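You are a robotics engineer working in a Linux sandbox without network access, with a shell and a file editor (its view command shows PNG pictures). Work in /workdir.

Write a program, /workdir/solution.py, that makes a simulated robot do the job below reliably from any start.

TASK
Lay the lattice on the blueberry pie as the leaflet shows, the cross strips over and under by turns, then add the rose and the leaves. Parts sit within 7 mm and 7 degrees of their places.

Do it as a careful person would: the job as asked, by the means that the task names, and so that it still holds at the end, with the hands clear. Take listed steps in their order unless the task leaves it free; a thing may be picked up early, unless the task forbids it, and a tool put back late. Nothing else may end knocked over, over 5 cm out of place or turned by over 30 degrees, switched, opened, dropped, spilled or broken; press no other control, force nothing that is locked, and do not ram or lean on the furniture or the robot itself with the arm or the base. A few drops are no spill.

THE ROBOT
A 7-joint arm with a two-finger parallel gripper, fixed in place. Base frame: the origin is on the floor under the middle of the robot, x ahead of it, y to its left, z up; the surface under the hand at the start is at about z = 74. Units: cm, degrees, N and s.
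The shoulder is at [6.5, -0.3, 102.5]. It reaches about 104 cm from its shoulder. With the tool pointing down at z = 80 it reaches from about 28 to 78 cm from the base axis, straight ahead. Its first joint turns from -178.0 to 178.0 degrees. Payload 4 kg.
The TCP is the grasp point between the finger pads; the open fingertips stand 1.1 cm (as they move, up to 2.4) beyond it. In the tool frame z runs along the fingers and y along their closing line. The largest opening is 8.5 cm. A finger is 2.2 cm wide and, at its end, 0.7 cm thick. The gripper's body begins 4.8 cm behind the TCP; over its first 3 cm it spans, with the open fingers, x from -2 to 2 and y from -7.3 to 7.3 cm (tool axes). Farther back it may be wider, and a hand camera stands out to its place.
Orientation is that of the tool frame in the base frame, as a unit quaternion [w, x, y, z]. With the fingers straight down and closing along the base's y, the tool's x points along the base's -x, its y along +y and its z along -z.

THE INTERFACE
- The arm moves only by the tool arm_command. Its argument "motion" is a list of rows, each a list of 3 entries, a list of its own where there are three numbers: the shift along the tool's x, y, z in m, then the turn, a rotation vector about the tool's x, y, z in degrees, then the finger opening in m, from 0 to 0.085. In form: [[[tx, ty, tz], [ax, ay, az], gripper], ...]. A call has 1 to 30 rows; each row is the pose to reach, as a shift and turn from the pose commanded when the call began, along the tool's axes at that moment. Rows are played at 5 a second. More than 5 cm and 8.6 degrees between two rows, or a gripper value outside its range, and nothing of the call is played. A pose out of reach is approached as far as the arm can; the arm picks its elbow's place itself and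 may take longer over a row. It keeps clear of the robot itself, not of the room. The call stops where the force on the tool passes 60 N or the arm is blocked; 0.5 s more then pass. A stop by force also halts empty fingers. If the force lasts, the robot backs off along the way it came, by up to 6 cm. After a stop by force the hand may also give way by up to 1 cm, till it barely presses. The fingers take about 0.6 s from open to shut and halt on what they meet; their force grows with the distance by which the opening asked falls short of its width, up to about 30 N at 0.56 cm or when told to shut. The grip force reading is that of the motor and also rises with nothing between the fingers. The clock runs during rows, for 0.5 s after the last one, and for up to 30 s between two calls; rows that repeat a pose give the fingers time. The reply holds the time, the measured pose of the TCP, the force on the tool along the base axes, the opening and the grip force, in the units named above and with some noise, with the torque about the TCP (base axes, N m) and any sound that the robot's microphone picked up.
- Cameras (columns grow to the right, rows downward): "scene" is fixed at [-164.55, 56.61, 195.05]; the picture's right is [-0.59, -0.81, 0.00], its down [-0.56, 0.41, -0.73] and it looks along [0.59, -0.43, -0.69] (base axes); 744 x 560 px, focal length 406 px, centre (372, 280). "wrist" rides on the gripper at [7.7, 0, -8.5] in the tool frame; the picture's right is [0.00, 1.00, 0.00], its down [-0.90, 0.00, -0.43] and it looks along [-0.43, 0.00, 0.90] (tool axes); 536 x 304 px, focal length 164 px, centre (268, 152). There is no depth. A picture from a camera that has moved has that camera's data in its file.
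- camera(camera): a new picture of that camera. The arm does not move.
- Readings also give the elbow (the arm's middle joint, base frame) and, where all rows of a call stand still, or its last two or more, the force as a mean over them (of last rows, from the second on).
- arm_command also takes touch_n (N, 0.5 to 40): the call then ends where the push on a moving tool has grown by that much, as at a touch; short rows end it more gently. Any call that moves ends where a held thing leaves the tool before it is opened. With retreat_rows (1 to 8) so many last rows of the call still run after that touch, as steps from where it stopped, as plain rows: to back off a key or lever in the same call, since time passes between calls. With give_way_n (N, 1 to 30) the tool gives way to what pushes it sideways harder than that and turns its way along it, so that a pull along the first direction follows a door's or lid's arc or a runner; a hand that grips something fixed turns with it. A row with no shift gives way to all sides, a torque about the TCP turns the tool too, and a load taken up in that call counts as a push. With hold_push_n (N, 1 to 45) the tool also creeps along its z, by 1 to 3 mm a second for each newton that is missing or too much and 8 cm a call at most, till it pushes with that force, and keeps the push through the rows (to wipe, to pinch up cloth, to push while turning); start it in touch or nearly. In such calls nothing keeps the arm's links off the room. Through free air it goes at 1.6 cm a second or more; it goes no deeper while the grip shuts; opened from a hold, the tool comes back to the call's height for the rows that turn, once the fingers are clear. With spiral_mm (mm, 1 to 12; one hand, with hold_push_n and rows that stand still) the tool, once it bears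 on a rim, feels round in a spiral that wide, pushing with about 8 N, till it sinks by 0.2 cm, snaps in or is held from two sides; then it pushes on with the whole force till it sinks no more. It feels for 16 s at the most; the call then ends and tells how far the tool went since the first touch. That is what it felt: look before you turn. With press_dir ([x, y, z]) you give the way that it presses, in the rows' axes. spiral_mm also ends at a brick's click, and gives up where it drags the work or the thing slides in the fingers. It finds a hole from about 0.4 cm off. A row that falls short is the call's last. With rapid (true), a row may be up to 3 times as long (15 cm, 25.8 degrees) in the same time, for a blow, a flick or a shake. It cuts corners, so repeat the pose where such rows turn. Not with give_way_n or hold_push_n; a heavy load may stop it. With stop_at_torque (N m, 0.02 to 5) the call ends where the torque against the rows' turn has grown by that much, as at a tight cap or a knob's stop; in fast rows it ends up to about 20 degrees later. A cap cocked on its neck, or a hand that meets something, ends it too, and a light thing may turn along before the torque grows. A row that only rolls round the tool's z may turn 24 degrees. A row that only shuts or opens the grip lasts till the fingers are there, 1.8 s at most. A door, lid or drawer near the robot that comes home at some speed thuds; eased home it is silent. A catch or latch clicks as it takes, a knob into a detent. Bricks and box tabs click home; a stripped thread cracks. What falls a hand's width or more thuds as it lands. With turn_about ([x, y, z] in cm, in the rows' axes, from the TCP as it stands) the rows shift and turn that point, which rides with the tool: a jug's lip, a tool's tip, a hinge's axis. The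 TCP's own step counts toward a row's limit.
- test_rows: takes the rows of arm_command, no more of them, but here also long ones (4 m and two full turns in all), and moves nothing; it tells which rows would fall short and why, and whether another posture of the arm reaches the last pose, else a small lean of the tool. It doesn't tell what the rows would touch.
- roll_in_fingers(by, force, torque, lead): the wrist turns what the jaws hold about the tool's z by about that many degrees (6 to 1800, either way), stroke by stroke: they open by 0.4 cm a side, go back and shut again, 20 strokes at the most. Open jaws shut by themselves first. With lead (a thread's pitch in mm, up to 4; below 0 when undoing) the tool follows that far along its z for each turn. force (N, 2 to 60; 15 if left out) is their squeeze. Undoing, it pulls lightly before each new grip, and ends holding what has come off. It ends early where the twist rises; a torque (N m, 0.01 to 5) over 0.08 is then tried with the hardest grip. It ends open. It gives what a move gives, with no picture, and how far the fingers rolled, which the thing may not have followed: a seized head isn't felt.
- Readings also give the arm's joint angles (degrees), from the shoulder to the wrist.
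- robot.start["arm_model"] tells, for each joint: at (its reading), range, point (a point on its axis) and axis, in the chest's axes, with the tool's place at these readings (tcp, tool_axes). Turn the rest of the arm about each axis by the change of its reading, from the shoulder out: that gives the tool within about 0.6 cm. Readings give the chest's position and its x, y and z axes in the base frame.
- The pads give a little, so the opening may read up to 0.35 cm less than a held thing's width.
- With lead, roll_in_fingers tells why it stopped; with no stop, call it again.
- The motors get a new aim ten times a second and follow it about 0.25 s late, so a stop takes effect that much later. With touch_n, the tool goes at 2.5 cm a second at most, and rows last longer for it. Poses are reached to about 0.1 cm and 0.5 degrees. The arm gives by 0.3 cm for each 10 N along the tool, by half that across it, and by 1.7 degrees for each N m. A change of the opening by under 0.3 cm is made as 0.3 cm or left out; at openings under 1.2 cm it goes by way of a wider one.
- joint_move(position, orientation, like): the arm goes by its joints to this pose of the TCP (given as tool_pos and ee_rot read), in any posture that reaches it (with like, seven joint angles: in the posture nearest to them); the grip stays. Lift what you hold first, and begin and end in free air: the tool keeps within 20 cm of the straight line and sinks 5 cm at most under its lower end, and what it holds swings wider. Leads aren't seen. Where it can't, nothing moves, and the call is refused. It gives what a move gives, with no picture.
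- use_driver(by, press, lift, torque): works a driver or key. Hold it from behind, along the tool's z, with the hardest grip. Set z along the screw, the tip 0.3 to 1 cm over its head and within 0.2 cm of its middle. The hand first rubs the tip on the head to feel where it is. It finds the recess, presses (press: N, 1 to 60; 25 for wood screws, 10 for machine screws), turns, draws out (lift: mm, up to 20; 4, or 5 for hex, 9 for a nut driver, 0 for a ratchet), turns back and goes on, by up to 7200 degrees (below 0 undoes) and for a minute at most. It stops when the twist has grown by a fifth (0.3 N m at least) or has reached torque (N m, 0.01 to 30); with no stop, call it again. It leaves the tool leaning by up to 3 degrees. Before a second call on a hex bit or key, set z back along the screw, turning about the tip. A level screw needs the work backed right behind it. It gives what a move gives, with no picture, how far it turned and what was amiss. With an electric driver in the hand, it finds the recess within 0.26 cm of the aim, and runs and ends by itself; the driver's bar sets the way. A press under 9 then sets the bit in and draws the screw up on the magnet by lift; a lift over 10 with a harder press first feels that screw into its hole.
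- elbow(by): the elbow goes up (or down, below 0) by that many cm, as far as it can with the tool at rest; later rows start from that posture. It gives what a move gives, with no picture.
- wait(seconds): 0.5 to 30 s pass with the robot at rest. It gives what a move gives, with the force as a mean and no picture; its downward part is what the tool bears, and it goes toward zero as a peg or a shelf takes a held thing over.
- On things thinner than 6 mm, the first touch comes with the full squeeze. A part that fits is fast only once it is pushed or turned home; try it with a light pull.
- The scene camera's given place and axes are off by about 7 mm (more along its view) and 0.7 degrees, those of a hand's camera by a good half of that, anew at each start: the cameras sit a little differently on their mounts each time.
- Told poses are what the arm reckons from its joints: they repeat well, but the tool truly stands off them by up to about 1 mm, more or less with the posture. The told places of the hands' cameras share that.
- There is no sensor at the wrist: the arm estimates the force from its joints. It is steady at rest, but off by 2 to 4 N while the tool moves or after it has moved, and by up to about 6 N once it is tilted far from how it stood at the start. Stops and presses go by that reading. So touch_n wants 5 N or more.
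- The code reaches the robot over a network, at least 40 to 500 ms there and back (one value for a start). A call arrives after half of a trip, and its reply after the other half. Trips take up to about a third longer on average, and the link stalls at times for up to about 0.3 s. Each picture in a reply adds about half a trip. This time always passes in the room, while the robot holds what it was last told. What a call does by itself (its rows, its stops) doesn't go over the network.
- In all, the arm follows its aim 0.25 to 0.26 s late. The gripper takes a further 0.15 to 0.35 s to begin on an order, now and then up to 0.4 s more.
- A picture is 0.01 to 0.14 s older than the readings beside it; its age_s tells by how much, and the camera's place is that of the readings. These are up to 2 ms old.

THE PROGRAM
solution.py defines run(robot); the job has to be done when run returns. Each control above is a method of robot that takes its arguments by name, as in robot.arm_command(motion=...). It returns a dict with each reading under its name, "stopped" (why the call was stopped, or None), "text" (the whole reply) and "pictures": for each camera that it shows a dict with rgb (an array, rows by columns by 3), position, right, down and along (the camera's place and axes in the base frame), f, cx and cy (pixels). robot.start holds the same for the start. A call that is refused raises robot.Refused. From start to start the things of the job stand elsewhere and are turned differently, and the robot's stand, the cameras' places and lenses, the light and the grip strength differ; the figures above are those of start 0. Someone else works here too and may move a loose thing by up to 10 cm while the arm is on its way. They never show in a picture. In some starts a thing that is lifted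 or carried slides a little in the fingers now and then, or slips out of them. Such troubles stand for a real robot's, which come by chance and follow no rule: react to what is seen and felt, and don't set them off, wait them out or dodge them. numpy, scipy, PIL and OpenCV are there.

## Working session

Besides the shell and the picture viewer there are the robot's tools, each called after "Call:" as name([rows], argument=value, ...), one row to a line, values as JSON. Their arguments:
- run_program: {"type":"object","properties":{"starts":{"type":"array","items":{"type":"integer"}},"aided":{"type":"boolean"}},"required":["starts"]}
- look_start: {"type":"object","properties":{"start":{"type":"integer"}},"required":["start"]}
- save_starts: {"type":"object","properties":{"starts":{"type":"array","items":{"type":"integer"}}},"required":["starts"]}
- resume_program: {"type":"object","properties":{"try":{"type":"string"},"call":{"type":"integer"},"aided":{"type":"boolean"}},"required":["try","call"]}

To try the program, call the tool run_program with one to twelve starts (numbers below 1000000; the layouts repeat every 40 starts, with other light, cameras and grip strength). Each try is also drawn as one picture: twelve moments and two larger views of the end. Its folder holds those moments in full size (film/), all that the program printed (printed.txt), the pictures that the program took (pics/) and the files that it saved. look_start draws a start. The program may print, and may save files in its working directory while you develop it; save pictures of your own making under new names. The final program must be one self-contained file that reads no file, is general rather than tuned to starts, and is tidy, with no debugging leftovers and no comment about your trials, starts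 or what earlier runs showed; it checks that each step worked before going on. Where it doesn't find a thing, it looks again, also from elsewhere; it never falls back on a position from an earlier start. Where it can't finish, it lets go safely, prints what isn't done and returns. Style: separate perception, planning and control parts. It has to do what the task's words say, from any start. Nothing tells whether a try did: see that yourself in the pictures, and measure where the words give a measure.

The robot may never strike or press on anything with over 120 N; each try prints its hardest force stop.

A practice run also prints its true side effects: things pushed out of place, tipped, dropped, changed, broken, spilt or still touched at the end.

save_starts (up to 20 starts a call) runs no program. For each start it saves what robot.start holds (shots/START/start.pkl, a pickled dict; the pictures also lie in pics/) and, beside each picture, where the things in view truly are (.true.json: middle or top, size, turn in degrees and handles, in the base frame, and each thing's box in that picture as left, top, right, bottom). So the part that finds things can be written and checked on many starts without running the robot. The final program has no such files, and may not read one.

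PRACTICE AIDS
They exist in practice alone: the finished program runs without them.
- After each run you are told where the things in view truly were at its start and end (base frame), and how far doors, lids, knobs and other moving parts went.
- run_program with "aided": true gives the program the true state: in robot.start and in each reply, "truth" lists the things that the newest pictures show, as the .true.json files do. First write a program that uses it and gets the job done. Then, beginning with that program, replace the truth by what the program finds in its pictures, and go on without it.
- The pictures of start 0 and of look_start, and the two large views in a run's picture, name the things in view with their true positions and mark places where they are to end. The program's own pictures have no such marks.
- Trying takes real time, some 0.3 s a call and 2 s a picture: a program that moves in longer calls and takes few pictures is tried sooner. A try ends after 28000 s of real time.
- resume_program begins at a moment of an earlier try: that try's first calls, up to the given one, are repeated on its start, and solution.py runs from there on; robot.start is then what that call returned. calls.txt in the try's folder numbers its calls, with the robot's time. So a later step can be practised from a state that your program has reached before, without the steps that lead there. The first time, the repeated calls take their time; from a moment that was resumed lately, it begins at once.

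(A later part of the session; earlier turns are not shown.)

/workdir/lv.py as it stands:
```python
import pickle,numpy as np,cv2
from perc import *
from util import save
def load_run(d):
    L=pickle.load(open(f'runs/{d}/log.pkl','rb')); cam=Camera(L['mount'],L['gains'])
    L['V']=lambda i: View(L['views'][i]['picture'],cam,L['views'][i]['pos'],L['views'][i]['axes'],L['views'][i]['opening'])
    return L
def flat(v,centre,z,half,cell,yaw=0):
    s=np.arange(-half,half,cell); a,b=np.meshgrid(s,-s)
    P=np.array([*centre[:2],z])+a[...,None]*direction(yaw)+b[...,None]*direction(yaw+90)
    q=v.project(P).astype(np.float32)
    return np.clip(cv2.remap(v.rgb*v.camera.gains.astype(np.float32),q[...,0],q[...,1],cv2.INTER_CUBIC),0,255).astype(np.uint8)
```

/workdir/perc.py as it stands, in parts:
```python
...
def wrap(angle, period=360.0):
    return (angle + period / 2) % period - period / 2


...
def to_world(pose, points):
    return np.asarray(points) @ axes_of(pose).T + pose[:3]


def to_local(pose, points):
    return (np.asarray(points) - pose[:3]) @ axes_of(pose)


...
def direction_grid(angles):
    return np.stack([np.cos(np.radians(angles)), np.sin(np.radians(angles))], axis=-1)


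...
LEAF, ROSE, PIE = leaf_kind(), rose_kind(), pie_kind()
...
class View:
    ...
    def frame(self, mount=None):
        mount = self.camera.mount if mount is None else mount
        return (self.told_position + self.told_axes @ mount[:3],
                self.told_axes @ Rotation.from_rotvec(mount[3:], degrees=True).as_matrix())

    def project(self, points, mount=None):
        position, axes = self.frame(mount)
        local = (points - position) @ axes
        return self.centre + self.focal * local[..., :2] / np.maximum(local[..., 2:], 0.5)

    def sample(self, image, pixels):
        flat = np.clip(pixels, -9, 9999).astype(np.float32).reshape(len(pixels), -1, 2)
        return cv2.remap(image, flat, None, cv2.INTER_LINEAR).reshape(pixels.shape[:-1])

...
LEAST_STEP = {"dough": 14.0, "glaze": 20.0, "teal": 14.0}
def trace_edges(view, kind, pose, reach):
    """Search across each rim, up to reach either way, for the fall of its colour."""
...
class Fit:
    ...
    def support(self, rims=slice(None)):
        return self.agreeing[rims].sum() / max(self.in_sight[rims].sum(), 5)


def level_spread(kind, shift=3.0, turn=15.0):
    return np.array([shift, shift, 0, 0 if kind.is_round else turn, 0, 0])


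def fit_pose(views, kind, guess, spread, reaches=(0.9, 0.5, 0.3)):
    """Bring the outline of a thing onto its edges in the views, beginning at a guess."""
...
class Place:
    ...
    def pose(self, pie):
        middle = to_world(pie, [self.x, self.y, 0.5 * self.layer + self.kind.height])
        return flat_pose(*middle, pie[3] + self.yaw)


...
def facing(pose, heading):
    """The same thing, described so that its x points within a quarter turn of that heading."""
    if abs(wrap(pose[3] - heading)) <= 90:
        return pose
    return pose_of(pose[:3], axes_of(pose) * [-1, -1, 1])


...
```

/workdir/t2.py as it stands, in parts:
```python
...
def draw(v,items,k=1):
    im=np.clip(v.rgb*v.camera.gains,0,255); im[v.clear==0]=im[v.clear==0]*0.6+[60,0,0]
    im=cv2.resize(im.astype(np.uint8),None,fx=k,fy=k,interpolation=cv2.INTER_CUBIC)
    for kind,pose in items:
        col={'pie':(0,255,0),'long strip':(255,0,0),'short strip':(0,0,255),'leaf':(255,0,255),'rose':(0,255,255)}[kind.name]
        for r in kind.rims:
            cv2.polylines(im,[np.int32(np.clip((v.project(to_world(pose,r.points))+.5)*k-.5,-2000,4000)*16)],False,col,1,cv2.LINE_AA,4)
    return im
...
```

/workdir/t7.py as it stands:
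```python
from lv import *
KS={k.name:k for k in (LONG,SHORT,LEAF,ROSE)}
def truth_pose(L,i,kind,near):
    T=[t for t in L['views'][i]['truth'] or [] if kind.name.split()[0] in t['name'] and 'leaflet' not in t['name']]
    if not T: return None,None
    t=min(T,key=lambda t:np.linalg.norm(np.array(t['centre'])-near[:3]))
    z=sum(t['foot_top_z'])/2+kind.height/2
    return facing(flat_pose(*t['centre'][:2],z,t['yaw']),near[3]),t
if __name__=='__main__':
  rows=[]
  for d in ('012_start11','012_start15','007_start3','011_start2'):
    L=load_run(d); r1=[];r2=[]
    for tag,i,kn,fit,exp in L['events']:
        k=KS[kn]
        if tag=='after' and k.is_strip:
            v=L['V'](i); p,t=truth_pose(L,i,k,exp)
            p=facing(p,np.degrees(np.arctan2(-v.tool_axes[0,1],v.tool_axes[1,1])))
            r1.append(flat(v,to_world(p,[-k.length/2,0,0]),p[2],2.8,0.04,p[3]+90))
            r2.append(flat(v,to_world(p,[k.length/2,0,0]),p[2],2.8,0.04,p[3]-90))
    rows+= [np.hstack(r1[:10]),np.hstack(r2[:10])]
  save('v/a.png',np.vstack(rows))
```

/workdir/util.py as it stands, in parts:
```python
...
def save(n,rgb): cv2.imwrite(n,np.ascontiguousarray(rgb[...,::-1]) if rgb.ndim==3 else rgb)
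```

```bash
cd /workdir && cat > t8.py <<'E'
from t7 import *
import glob,sys
def end_profiles(view,kind,pose,reach=3.5):
    s=np.arange(-reach-1,reach+0.01,0.04); out=[]
    for sign in (1,-1):
        P=np.stack(np.broadcast_arrays(sign*(kind.length/2+s[:,None]),np.linspace(-.8,.8,11),0.),-1)
        px=view.project(to_world(pose,P))
        clear=view.sample(view.clear,px).min(axis=1)>.99
        light=np.log(view.sample(view.channels['light'],px)+10)
        d=gaussian_filter1d(light,2.0,axis=0,order=1,mode='nearest')/0.04
        w=gaussian_filter1d(view.sample(view.channels['glaze'],px),2.0,axis=0,order=1,mode='nearest')/0.04
        out.append((np.abs(d.mean(1)),np.maximum(-w.mean(1),0),clear))
    return s,out
if __name__=='__main__':
  R=[[],[]]
  for d in sorted(glob.glob('runs/01[12]_*')+glob.glob('runs/007*')):
    L=load_run(d[5:])
    for tag,i,kn,fit,exp in L['events']:
        k=KS[kn]
        if tag=='after' and k.is_strip:
            v=L['V'](i); p,t=truth_pose(L,i,k,exp)
            if p is None or np.linalg.norm(p[:3]-exp[:3])>.4: continue
            p=facing(p,np.degrees(np.arctan2(-v.tool_axes[0,1],v.tool_axes[1,1])))
            s,o=end_profiles(v,k,p)
            for j,(a,b,c) in enumerate(o):
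                m=(abs(s)<.25); n=(s<-.5)&c
                if c[m].all() and n.any(): R[j].append((a[m].max(),a[n].max(),b[m].max(),b[n].max(),s[m][a[m].argmax()]))
  for j in (0,1):
    r=np.array(R[j]); print('far' if j==0 else 'near',len(r))
    for c,nm in enumerate(('light edge','light inside','warm edge','warm inside','offset')): print('  ',nm,np.percentile(r[:,c],[0,2,10,25,50,75,90,98,100]).round(2))
    print('   ratio',np.percentile(r[:,0]/r[:,1],[0,2,10,25,50]).round(2))
E
python3 t8.py
```

```text
far 35
   light edge [0.23 0.44 0.68 0.8  0.94 1.07 1.32 1.76 2.03]
   light inside [0.04 0.04 0.04 0.05 0.06 0.07 0.08 0.09 0.09]
   warm edge [12.06 12.47 17.12 28.93 35.62 68.07 78.94 84.3  84.8 ]
   warm inside [3.81 3.85 3.99 4.24 4.86 5.63 6.77 9.44 9.67]
   offset [-0.1  -0.07  0.02  0.04  0.06  0.14  0.18  0.22  0.22]
   ratio [ 5.15  7.64 10.   12.   14.76]
near 163
   light edge [0.41 0.6  0.79 1.11 1.43 1.88 2.34 2.91 3.49]
   light inside [0.04 0.05 0.05 0.06 0.08 0.12 0.15 0.19 0.26]
   warm edge [  2.92   7.3   13.12  23.68  33.61  94.86 106.79 118.18 123.62]
   warm inside [ 2.65  3.66  4.38  4.86  5.62  6.53  7.22  8.9  10.25]
   offset [-0.14 -0.1  -0.1  -0.06 -0.02  0.02  0.06  0.1   0.18]
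   ratio [ 3.41  6.05  7.95 10.28 14.79]
```

```bash
cd /workdir && cat > t9.py <<'E'
from t7 import *
import glob,sys,perc
D=[]
for d in sorted(glob.glob('runs/01[12]_*')+glob.glob('runs/007*')):
    L=load_run(d[5:])
    for tag,i,kn,fit,exp in L['events']:
        k=KS[kn]
        if k is LEAF:
            ref=exp if exp is not None else fit
            p,t=truth_pose(L,i,k,ref)
            if p is None or np.linalg.norm(p[:3]-ref[:3])>.5 or t['tilt']>2: continue
            D.append((tag,L['V'](i),p,d,i))
    if len(D)>260: break
rng=np.random.default_rng(0)
for name,f,least in (('glaze',None,20),('lin1.25',lambda r,g,b:r-1.25*b,14),('lin1.5',lambda r,g,b:r-1.5*b,14),('mix',lambda r,g,b:r-0.4*g-0.9*b,10)):
  perc.LEAST_STEP['glaze']=least
  for tag in ('hover','lift','over','after'):
    E=[]
    for tg,v,p,d,i in D:
        if tg!=tag: continue
        if f: v.channels['glaze']=f(*np.moveaxis(v.rgb*v.camera.gains.astype(np.float32),-1,0))
        g=p+np.r_[rng.normal(0,.2,2),0,rng.normal(0,3),0,0]
        F=fit_pose([v],LEAF,g,level_spread(LEAF)); e=to_local(p,F.pose[:3])
        E.append((e[0],e[1],wrap(F.pose[3]-p[3]),F.support(),F.in_sight.sum()))
    E=np.array(E); print(name,tag,len(E),'mean',E.mean(0).round(2),'sd',E[:,:3].std(0).round(2),'max',abs(E[:,:3]).max(0).round(2),'sup',np.percentile(E[:,3],[0,10]).round(2),E[:,4].min())
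E
python3 t9.py
```

```text
glaze hover 84 mean [-2.0e-02  0.0e+00  5.6e-01  9.8e-01  5.6e+01] sd [0.06 0.05 0.83] max [0.19 0.13 3.45] sup [0.66 0.95] 56.0
glaze lift 66 mean [ 1.30e-01 -1.00e-02 -6.00e-01  8.20e-01  3.43e+01] sd [0.13 0.17 7.07] max [ 0.39  0.33 13.  ] sup [0.58 0.7 ] 27.0
glaze over 64 mean [9.000e-02 3.000e-02 1.050e+00 7.600e-01 3.462e+01] sd [0.16 0.16 6.42] max [ 0.37  0.39 13.9 ] sup [0.   0.57] 26.0
glaze after 53 mean [-4.0e-02  0.0e+00  2.0e-01  9.0e-01  5.6e+01] sd [0.06 0.06 6.43] max [ 0.19  0.13 15.31] sup [0.66 0.79] 56.0
lin1.25 hover 84 mean [-1.0e-02  1.0e-02  1.9e-01  1.0e+00  5.6e+01] sd [0.07 0.06 0.55] max [0.2  0.12 1.89] sup [0.95 1.  ] 56.0
lin1.25 lift 66 mean [ 0.15 -0.   -0.3   0.81 34.33] sd [0.1  0.17 6.7 ] max [ 0.36  0.38 14.02] sup [0.59 0.66] 26.0
lin1.25 over 64 mean [ 1.000e-01 -2.000e-02 -6.600e-01  7.800e-01  3.433e+01] sd [0.14 0.15 6.76] max [ 0.37  0.32 12.1 ] sup [0.44 0.62] 25.0
lin1.25 after 53 mean [-1.0e-02  0.0e+00  2.4e-01  9.6e-01  5.6e+01] sd [0.07 0.07 3.14] max [0.17 0.25 9.1 ] sup [0.54 0.88] 56.0
lin1.5 hover 84 mean [-2.0e-02  1.0e-02  5.5e-01  9.9e-01  5.6e+01] sd [0.06 0.05 0.82] max [0.19 0.13 4.06] sup [0.89 0.96] 56.0
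lin1.5 lift 66 mean [ 0.12 -0.   -1.07  0.81 34.47] sd [0.14 0.17 7.  ] max [ 0.36  0.38 14.33] sup [0.58 0.68] 26.0
lin1.5 over 64 mean [1.300e-01 1.000e-02 2.200e-01 7.900e-01 3.448e+01] sd [0.13 0.14 6.3 ] max [ 0.35  0.31 12.82] sup [0.47 0.65] 26.0
lin1.5 after 53 mean [-3.0e-02 -0.0e+00  2.2e-01  9.6e-01  5.6e+01] sd [0.06 0.07 3.57] max [0.2  0.17 8.76] sup [0.55 0.93] 56.0
mix hover 84 mean [-2.0e-02  1.0e-02  3.8e-01  1.0e+00  5.6e+01] sd [0.07 0.05 0.66] max [0.19 0.12 3.02] sup [0.89 1.  ] 56.0
mix lift 66 mean [ 1.200e-01 -2.000e-02 -9.700e-01  8.100e-01  3.427e+01] sd [0.13 0.16 6.66] max [ 0.43  0.3  13.78] sup [0.62 0.68] 26.0
mix over 64 mean [ 0.1   0.    0.24  0.79 34.52] sd [0.14 0.16 6.54] max [ 0.4   0.38 12.3 ] sup [0.48 0.6 ] 26.0
mix after 53 mean [-2.0e-02 -0.0e+00 -6.0e-02  9.7e-01  5.6e+01] sd [0.06 0.07 3.38] max [0.19 0.14 8.24] sup [0.54 0.93] 56.0
```

```bash
cd /workdir && cat > t10.py <<'E'
from t7 import *
import glob,sys,perc
from t2 import draw
D=[]
for d in ['012_start11','012_start15','007_start3']:
    L=load_run(d)
    for tag,i,kn,fit,exp in L['events']:
        k=KS[kn]
        if k is LEAF:
            ref=exp if exp is not None else fit
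            p,t=truth_pose(L,i,k,ref)
            if p is None or np.linalg.norm(p[:3]-ref[:3])>.5 or t['tilt']>2: continue
            D.append((tag,L['V'](i),p,d,i))
perc.LEAST_STEP['glaze']=14
rows=[]
for tag in ('lift','over','after'):
    r=[]
    for tg,v,p,d,i in D:
        if tg!=tag: continue
        v.channels['glaze']=(lambda r,g,b:r-1.25*b)(*np.moveaxis(v.rgb*v.camera.gains.astype(np.float32),-1,0))
        F=fit_pose([v],LEAF,p,level_spread(LEAF))
        k=4 if tag!='after' else 6
        im=draw(v,[(LEAF,F.pose)],k); e=trace_edges(v,LEAF,F.pose,.3)
        for q in e.pixels: cv2.circle(im,tuple(np.int32((q+.5)*k)),2,(0,255,0),-1)
        c=np.int32((v.project(p[:3])+.5)*k); im=im[c[1]-115:c[1]+115,c[0]-100:c[0]+100].copy()
        cv2.putText(im,f'{wrap(F.pose[3]-p[3]):.1f}',(4,16),0,.6,(255,255,0),2); r.append(im)
    rows+=[np.hstack(r[:7]),np.hstack(r[7:14])] if tag!='over' else [np.hstack(r[:7])]
save('v/a.png',np.vstack(rows))
E
python3 t10.py
```

```text
Traceback (most recent call last):
  File "/workdir/t10.py", line 28, in <module>
    save('v/a.png',np.vstack(rows))
                   ~~~~~~~~~^^^^^^
ValueError: all the input array dimensions except for the concatenation axis must match exactly, but along dimension 1, the array at index 0 has size 1400 and the array at index 4 has size 1200
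```

View /workdir/v/a.png

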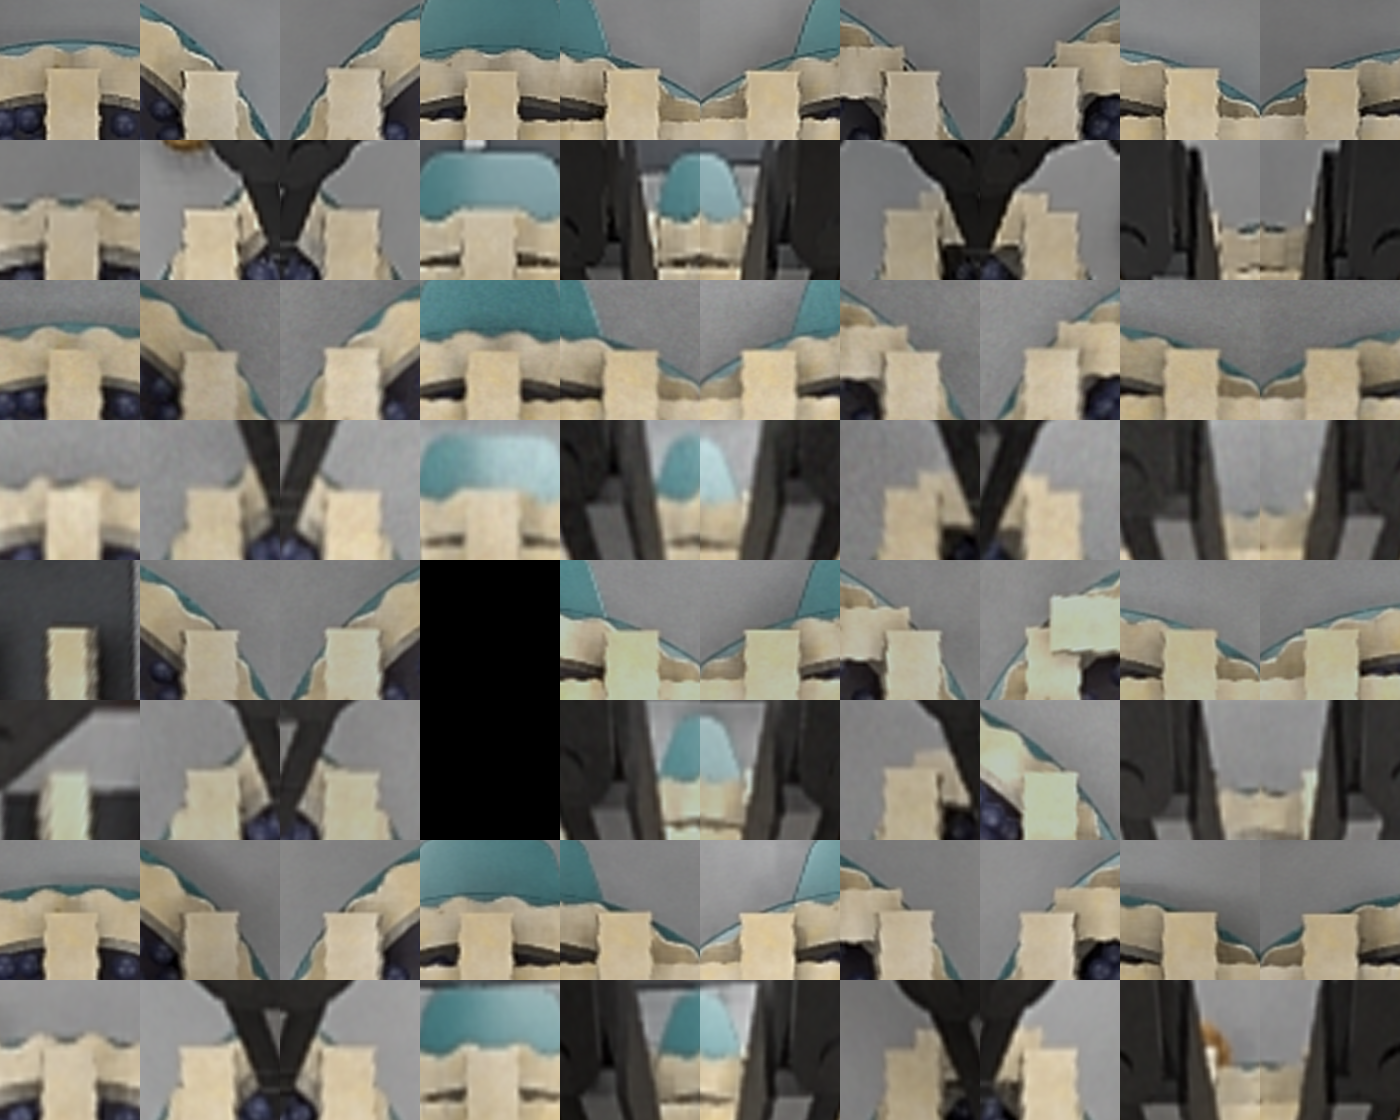

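```bash
cd /workdir && cat >> util.py <<'E'
def tile(ims,n):
    h=max(i.shape[0] for i in ims); w=max(i.shape[1] for i in ims)
    ims=[np.pad(i,((0,h-i.shape[0]),(0,w-i.shape[1]),(0,0))) for i in ims]
    ims+= [ims[0]*0]*(-len(ims)%n)
    return np.vstack([np.hstack(ims[k:k+n]) for k in range(0,len(ims),n)])
E
sed -i 's/from util import save/from util import save,tile/' lv.py
sed -i 's/    rows+=.*/    rows+=r[:14] if tag!="over" else r[:7]/; s/save(.v\/a.png.,np.vstack(rows))/save("v\/a.png",tile(rows,7))/' t10.py && python3 t10.py && echo ok
```

```text
ok
```

View /workdir/v/a.png

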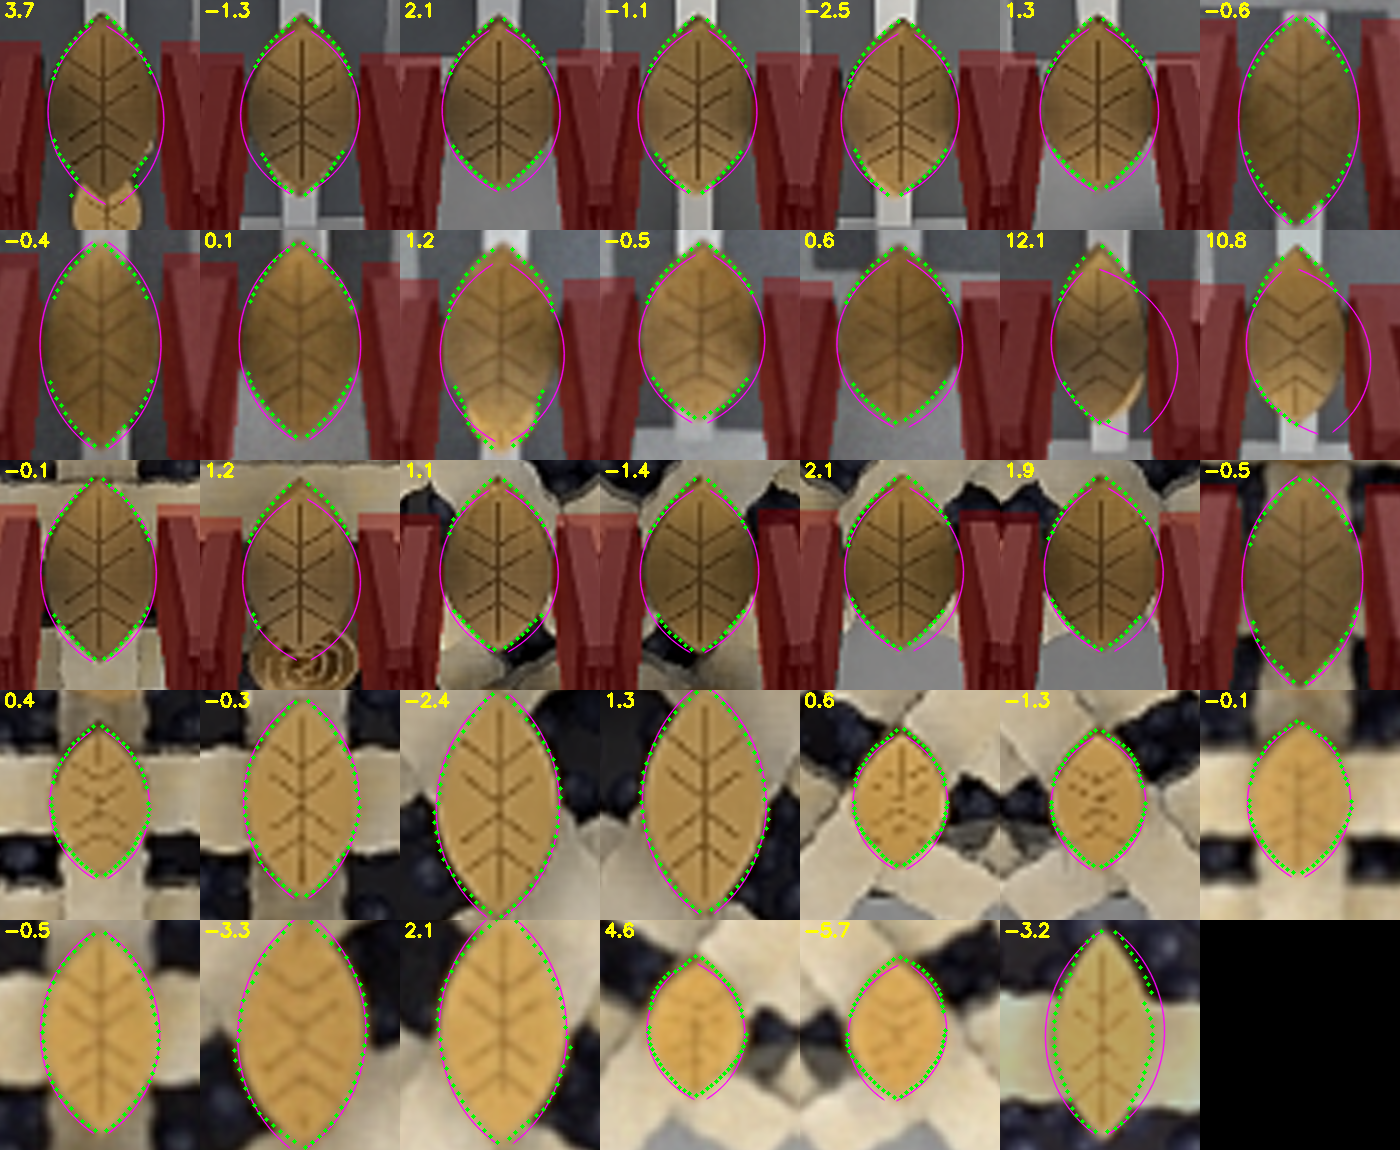

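```bash
cd /workdir && sed -i "s/+glob.glob('runs\/007\*')//" t9.py && python3 t9.py | grep -v "^lin1.5" | cut -c1-170; cat > t11.py <<'E'
from lv import *
import re
for d in ('012_start9','012_start11','012_start15'):
    L=load_run(d); s=open(f'runs/{d}/log.txt').read()
    pie=np.array([float(x) for x in re.search(r'pie \[(.*?)\]',s).group(1).split()])
    a,b=L['V'](2),L['V'](4); out=[]
    for z in np.arange(76,79.1,.25):
        A,B=[cv2.GaussianBlur(flat(v,pie,z,4,.05)[...,2].astype(float),(0,0),1) for v in (a,b)]
        out.append((z,round(np.corrcoef(A.ravel(),B.ravel())[0,1],2)))
    print([(float(z),float(c)) for z,c in out])
E
python3 t11.py
```

```text
glaze hover 66 mean [-2.0e-02  0.0e+00  6.4e-01  9.9e-01  5.6e+01] sd [0.05 0.05 0.75] max [0.19 0.13 2.22] sup [0.86 0.96] 56.0
glaze lift 64 mean [ 8.000e-02 -1.000e-02 -6.100e-01  8.800e-01  3.848e+01] sd [0.09 0.08 3.57] max [0.3  0.2  9.38] sup [0.68 0.76] 36.0
glaze over 64 mean [ 7.000e-02  1.000e-02 -6.600e-01  8.200e-01  3.831e+01] sd [0.1  0.09 3.74] max [0.29 0.21 8.35] sup [0.56 0.67] 35.0
glaze after 56 mean [-5.0e-02  1.0e-02  1.3e-01  9.0e-01  5.6e+01] sd [0.05 0.05 6.64] max [ 0.19  0.14 13.  ] sup [0.77 0.81] 56.0
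lin1.25 hover 66 mean [-1.0e-02  1.0e-02  2.7e-01  1.0e+00  5.6e+01] sd [0.06 0.05 0.62] max [0.2  0.12 1.45] sup [1. 1.] 56.0
lin1.25 lift 64 mean [ 8.000e-02 -1.000e-02 -7.100e-01  8.600e-01  3.831e+01] sd [0.08 0.08 2.99] max [0.28 0.2  7.37] sup [0.68 0.76] 35.0
lin1.25 over 64 mean [ 6.000e-02  1.000e-02 -3.100e-01  8.800e-01  3.825e+01] sd [0.07 0.08 2.6 ] max [0.26 0.18 6.8 ] sup [0.61 0.76] 35.0
lin1.25 after 56 mean [-1.0e-02  0.0e+00  1.4e-01  9.7e-01  5.6e+01] sd [0.06 0.05 2.8 ] max [0.17 0.11 6.8 ] sup [0.82 0.9 ] 56.0
mix hover 66 mean [-1.0e-02  1.0e-02  4.4e-01  1.0e+00  5.6e+01] sd [0.05 0.05 0.6 ] max [0.19 0.12 1.65] sup [0.98 1.  ] 56.0
mix lift 64 mean [ 7.000e-02 -1.000e-02 -4.900e-01  8.800e-01  3.833e+01] sd [0.08 0.07 2.58] max [0.28 0.2  7.09] sup [0.68 0.75] 35.0
mix over 64 mean [6.00e-02 1.00e-02 1.40e-01 8.70e-01 3.82e+01] sd [0.07 0.07 2.16] max [0.26 0.19 7.05] sup [0.58 0.75] 34.0
mix after 56 mean [-3.0e-02  0.0e+00  1.3e-01  9.8e-01  5.6e+01] sd [0.06 0.05 3.2 ] max [0.19 0.12 6.77] sup [0.88 0.93] 56.0
[(76.0, 0.22), (76.25, 0.2), (76.5, 0.13), (76.75, 0.01), (77.0, -0.1), (77.25, -0.15), (77.5, -0.07), (77.75, 0.14), (78.0, 0.45), (78.25, 0.77), (78.5, 0.92), (78.75, 0.8), (79.0, 0.5)]
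[(76.0, 0.18), (76.25, 0.14), (76.5, 0.06), (76.75, -0.06), (77.0, -0.15), (77.25, -0.18), (77.5, -0.08), (77.75, 0.15), (78.0, 0.48), (78.25, 0.79), (78.5, 0.91), (78.75, 0.77), (79.0, 0.48)]
[(76.0, 0.17), (76.25, 0.14), (76.5, 0.05), (76.75, -0.05), (77.0, -0.13), (77.25, -0.13), (77.5, -0.0), (77.75, 0.25), (78.0, 0.58), (78.25, 0.85), (78.5, 0.92), (78.75, 0.72), (79.0, 0.38)]
```

```bash
cd /workdir && cat > t12.py <<'E'
from t7 import *
import glob,sys,perc
def midrib(view,pose):
    turns=np.arange(-10,10.1,.5); along=np.linspace(-1.55,1.55,32); across=np.arange(-.45,.451,.03)
    a=direction_grid(turns)[:,None,None,:]; n=direction_grid(turns+90)[:,None,None,:]
    P=across[:,None,None]*n+along[:,None]*a
    px=view.project(to_world(pose,np.concatenate([P,np.zeros(P.shape[:-1]+(1,))],-1)))
    light=view.sample(view.channels['light'],px).mean(-1)
    dark=(light[:,:-12]+light[:,12:]-2*light[:,6:-6])
    return turns[np.argmax(gaussian_filter1d(dark.max(1),2))],dark.max()
D=[]
for d in sorted(glob.glob('runs/01[12]_*')):
    L=load_run(d[5:])
    for tag,i,kn,fit,exp in L['events']:
        k=KS[kn]
        if k is LEAF:
            ref=exp if exp is not None else fit
            p,t=truth_pose(L,i,k,ref)
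            if p is None or np.linalg.norm(p[:3]-ref[:3])>.5 or t['tilt']>2: continue
            v=L['V'](i); r,g,b=np.moveaxis(v.rgb*v.camera.gains.astype(np.float32),-1,0); v.channels['glaze']=r-1.25*b; perc.LEAST_STEP['glaze']=14
            F=fit_pose([v],LEAF,p,level_spread(LEAF)); t,dk=midrib(v,F.pose)
            D.append((tag,wrap(F.pose[3]-p[3]),wrap(F.pose[3]+t-p[3]),dk,np.linalg.norm(v.frame()[0]-p[:3])))
for tag in ('hover','lift','over','after'):
    E=np.array([e[1:] for e in D if e[0]==tag]); print(tag,len(E),E.mean(0).round(2),E.std(0).round(2),abs(E).max(0).round(1),np.percentile(E[:,2],[0,10]).round(1))
E=np.array([e[1:] for e in D if e[0]=='after']); print(E[E[:,3]<24].std(0), (E[:,3]<24).sum())
E
python3 t12.py
```

```text
hover 66 [ 0.28 -0.34 30.81 21.01] [ 0.62  1.96 15.76  0.67] [ 1.5 10.4 90.  22.5] [ 4.3 13.1]
lift 64 [-0.43  0.1  38.86 13.3 ] [ 2.62  0.62 14.26  0.42] [ 7.2  1.7 79.5 14.3] [15.9 22.4]
over 64 [ 0.08  0.16 36.17 13.3 ] [ 2.5   0.63 12.17  0.41] [ 6.9  1.5 80.8 14.2] [18.  23.9]
after 56 [ 0.13  0.3  29.24 22.57] [ 2.82  1.51 14.82  2.25] [ 6.8  4.3 69.7 25.9] [3.4 9.4]
[ 1.86177728  1.07515551 15.69398546  1.30263446] 37
```

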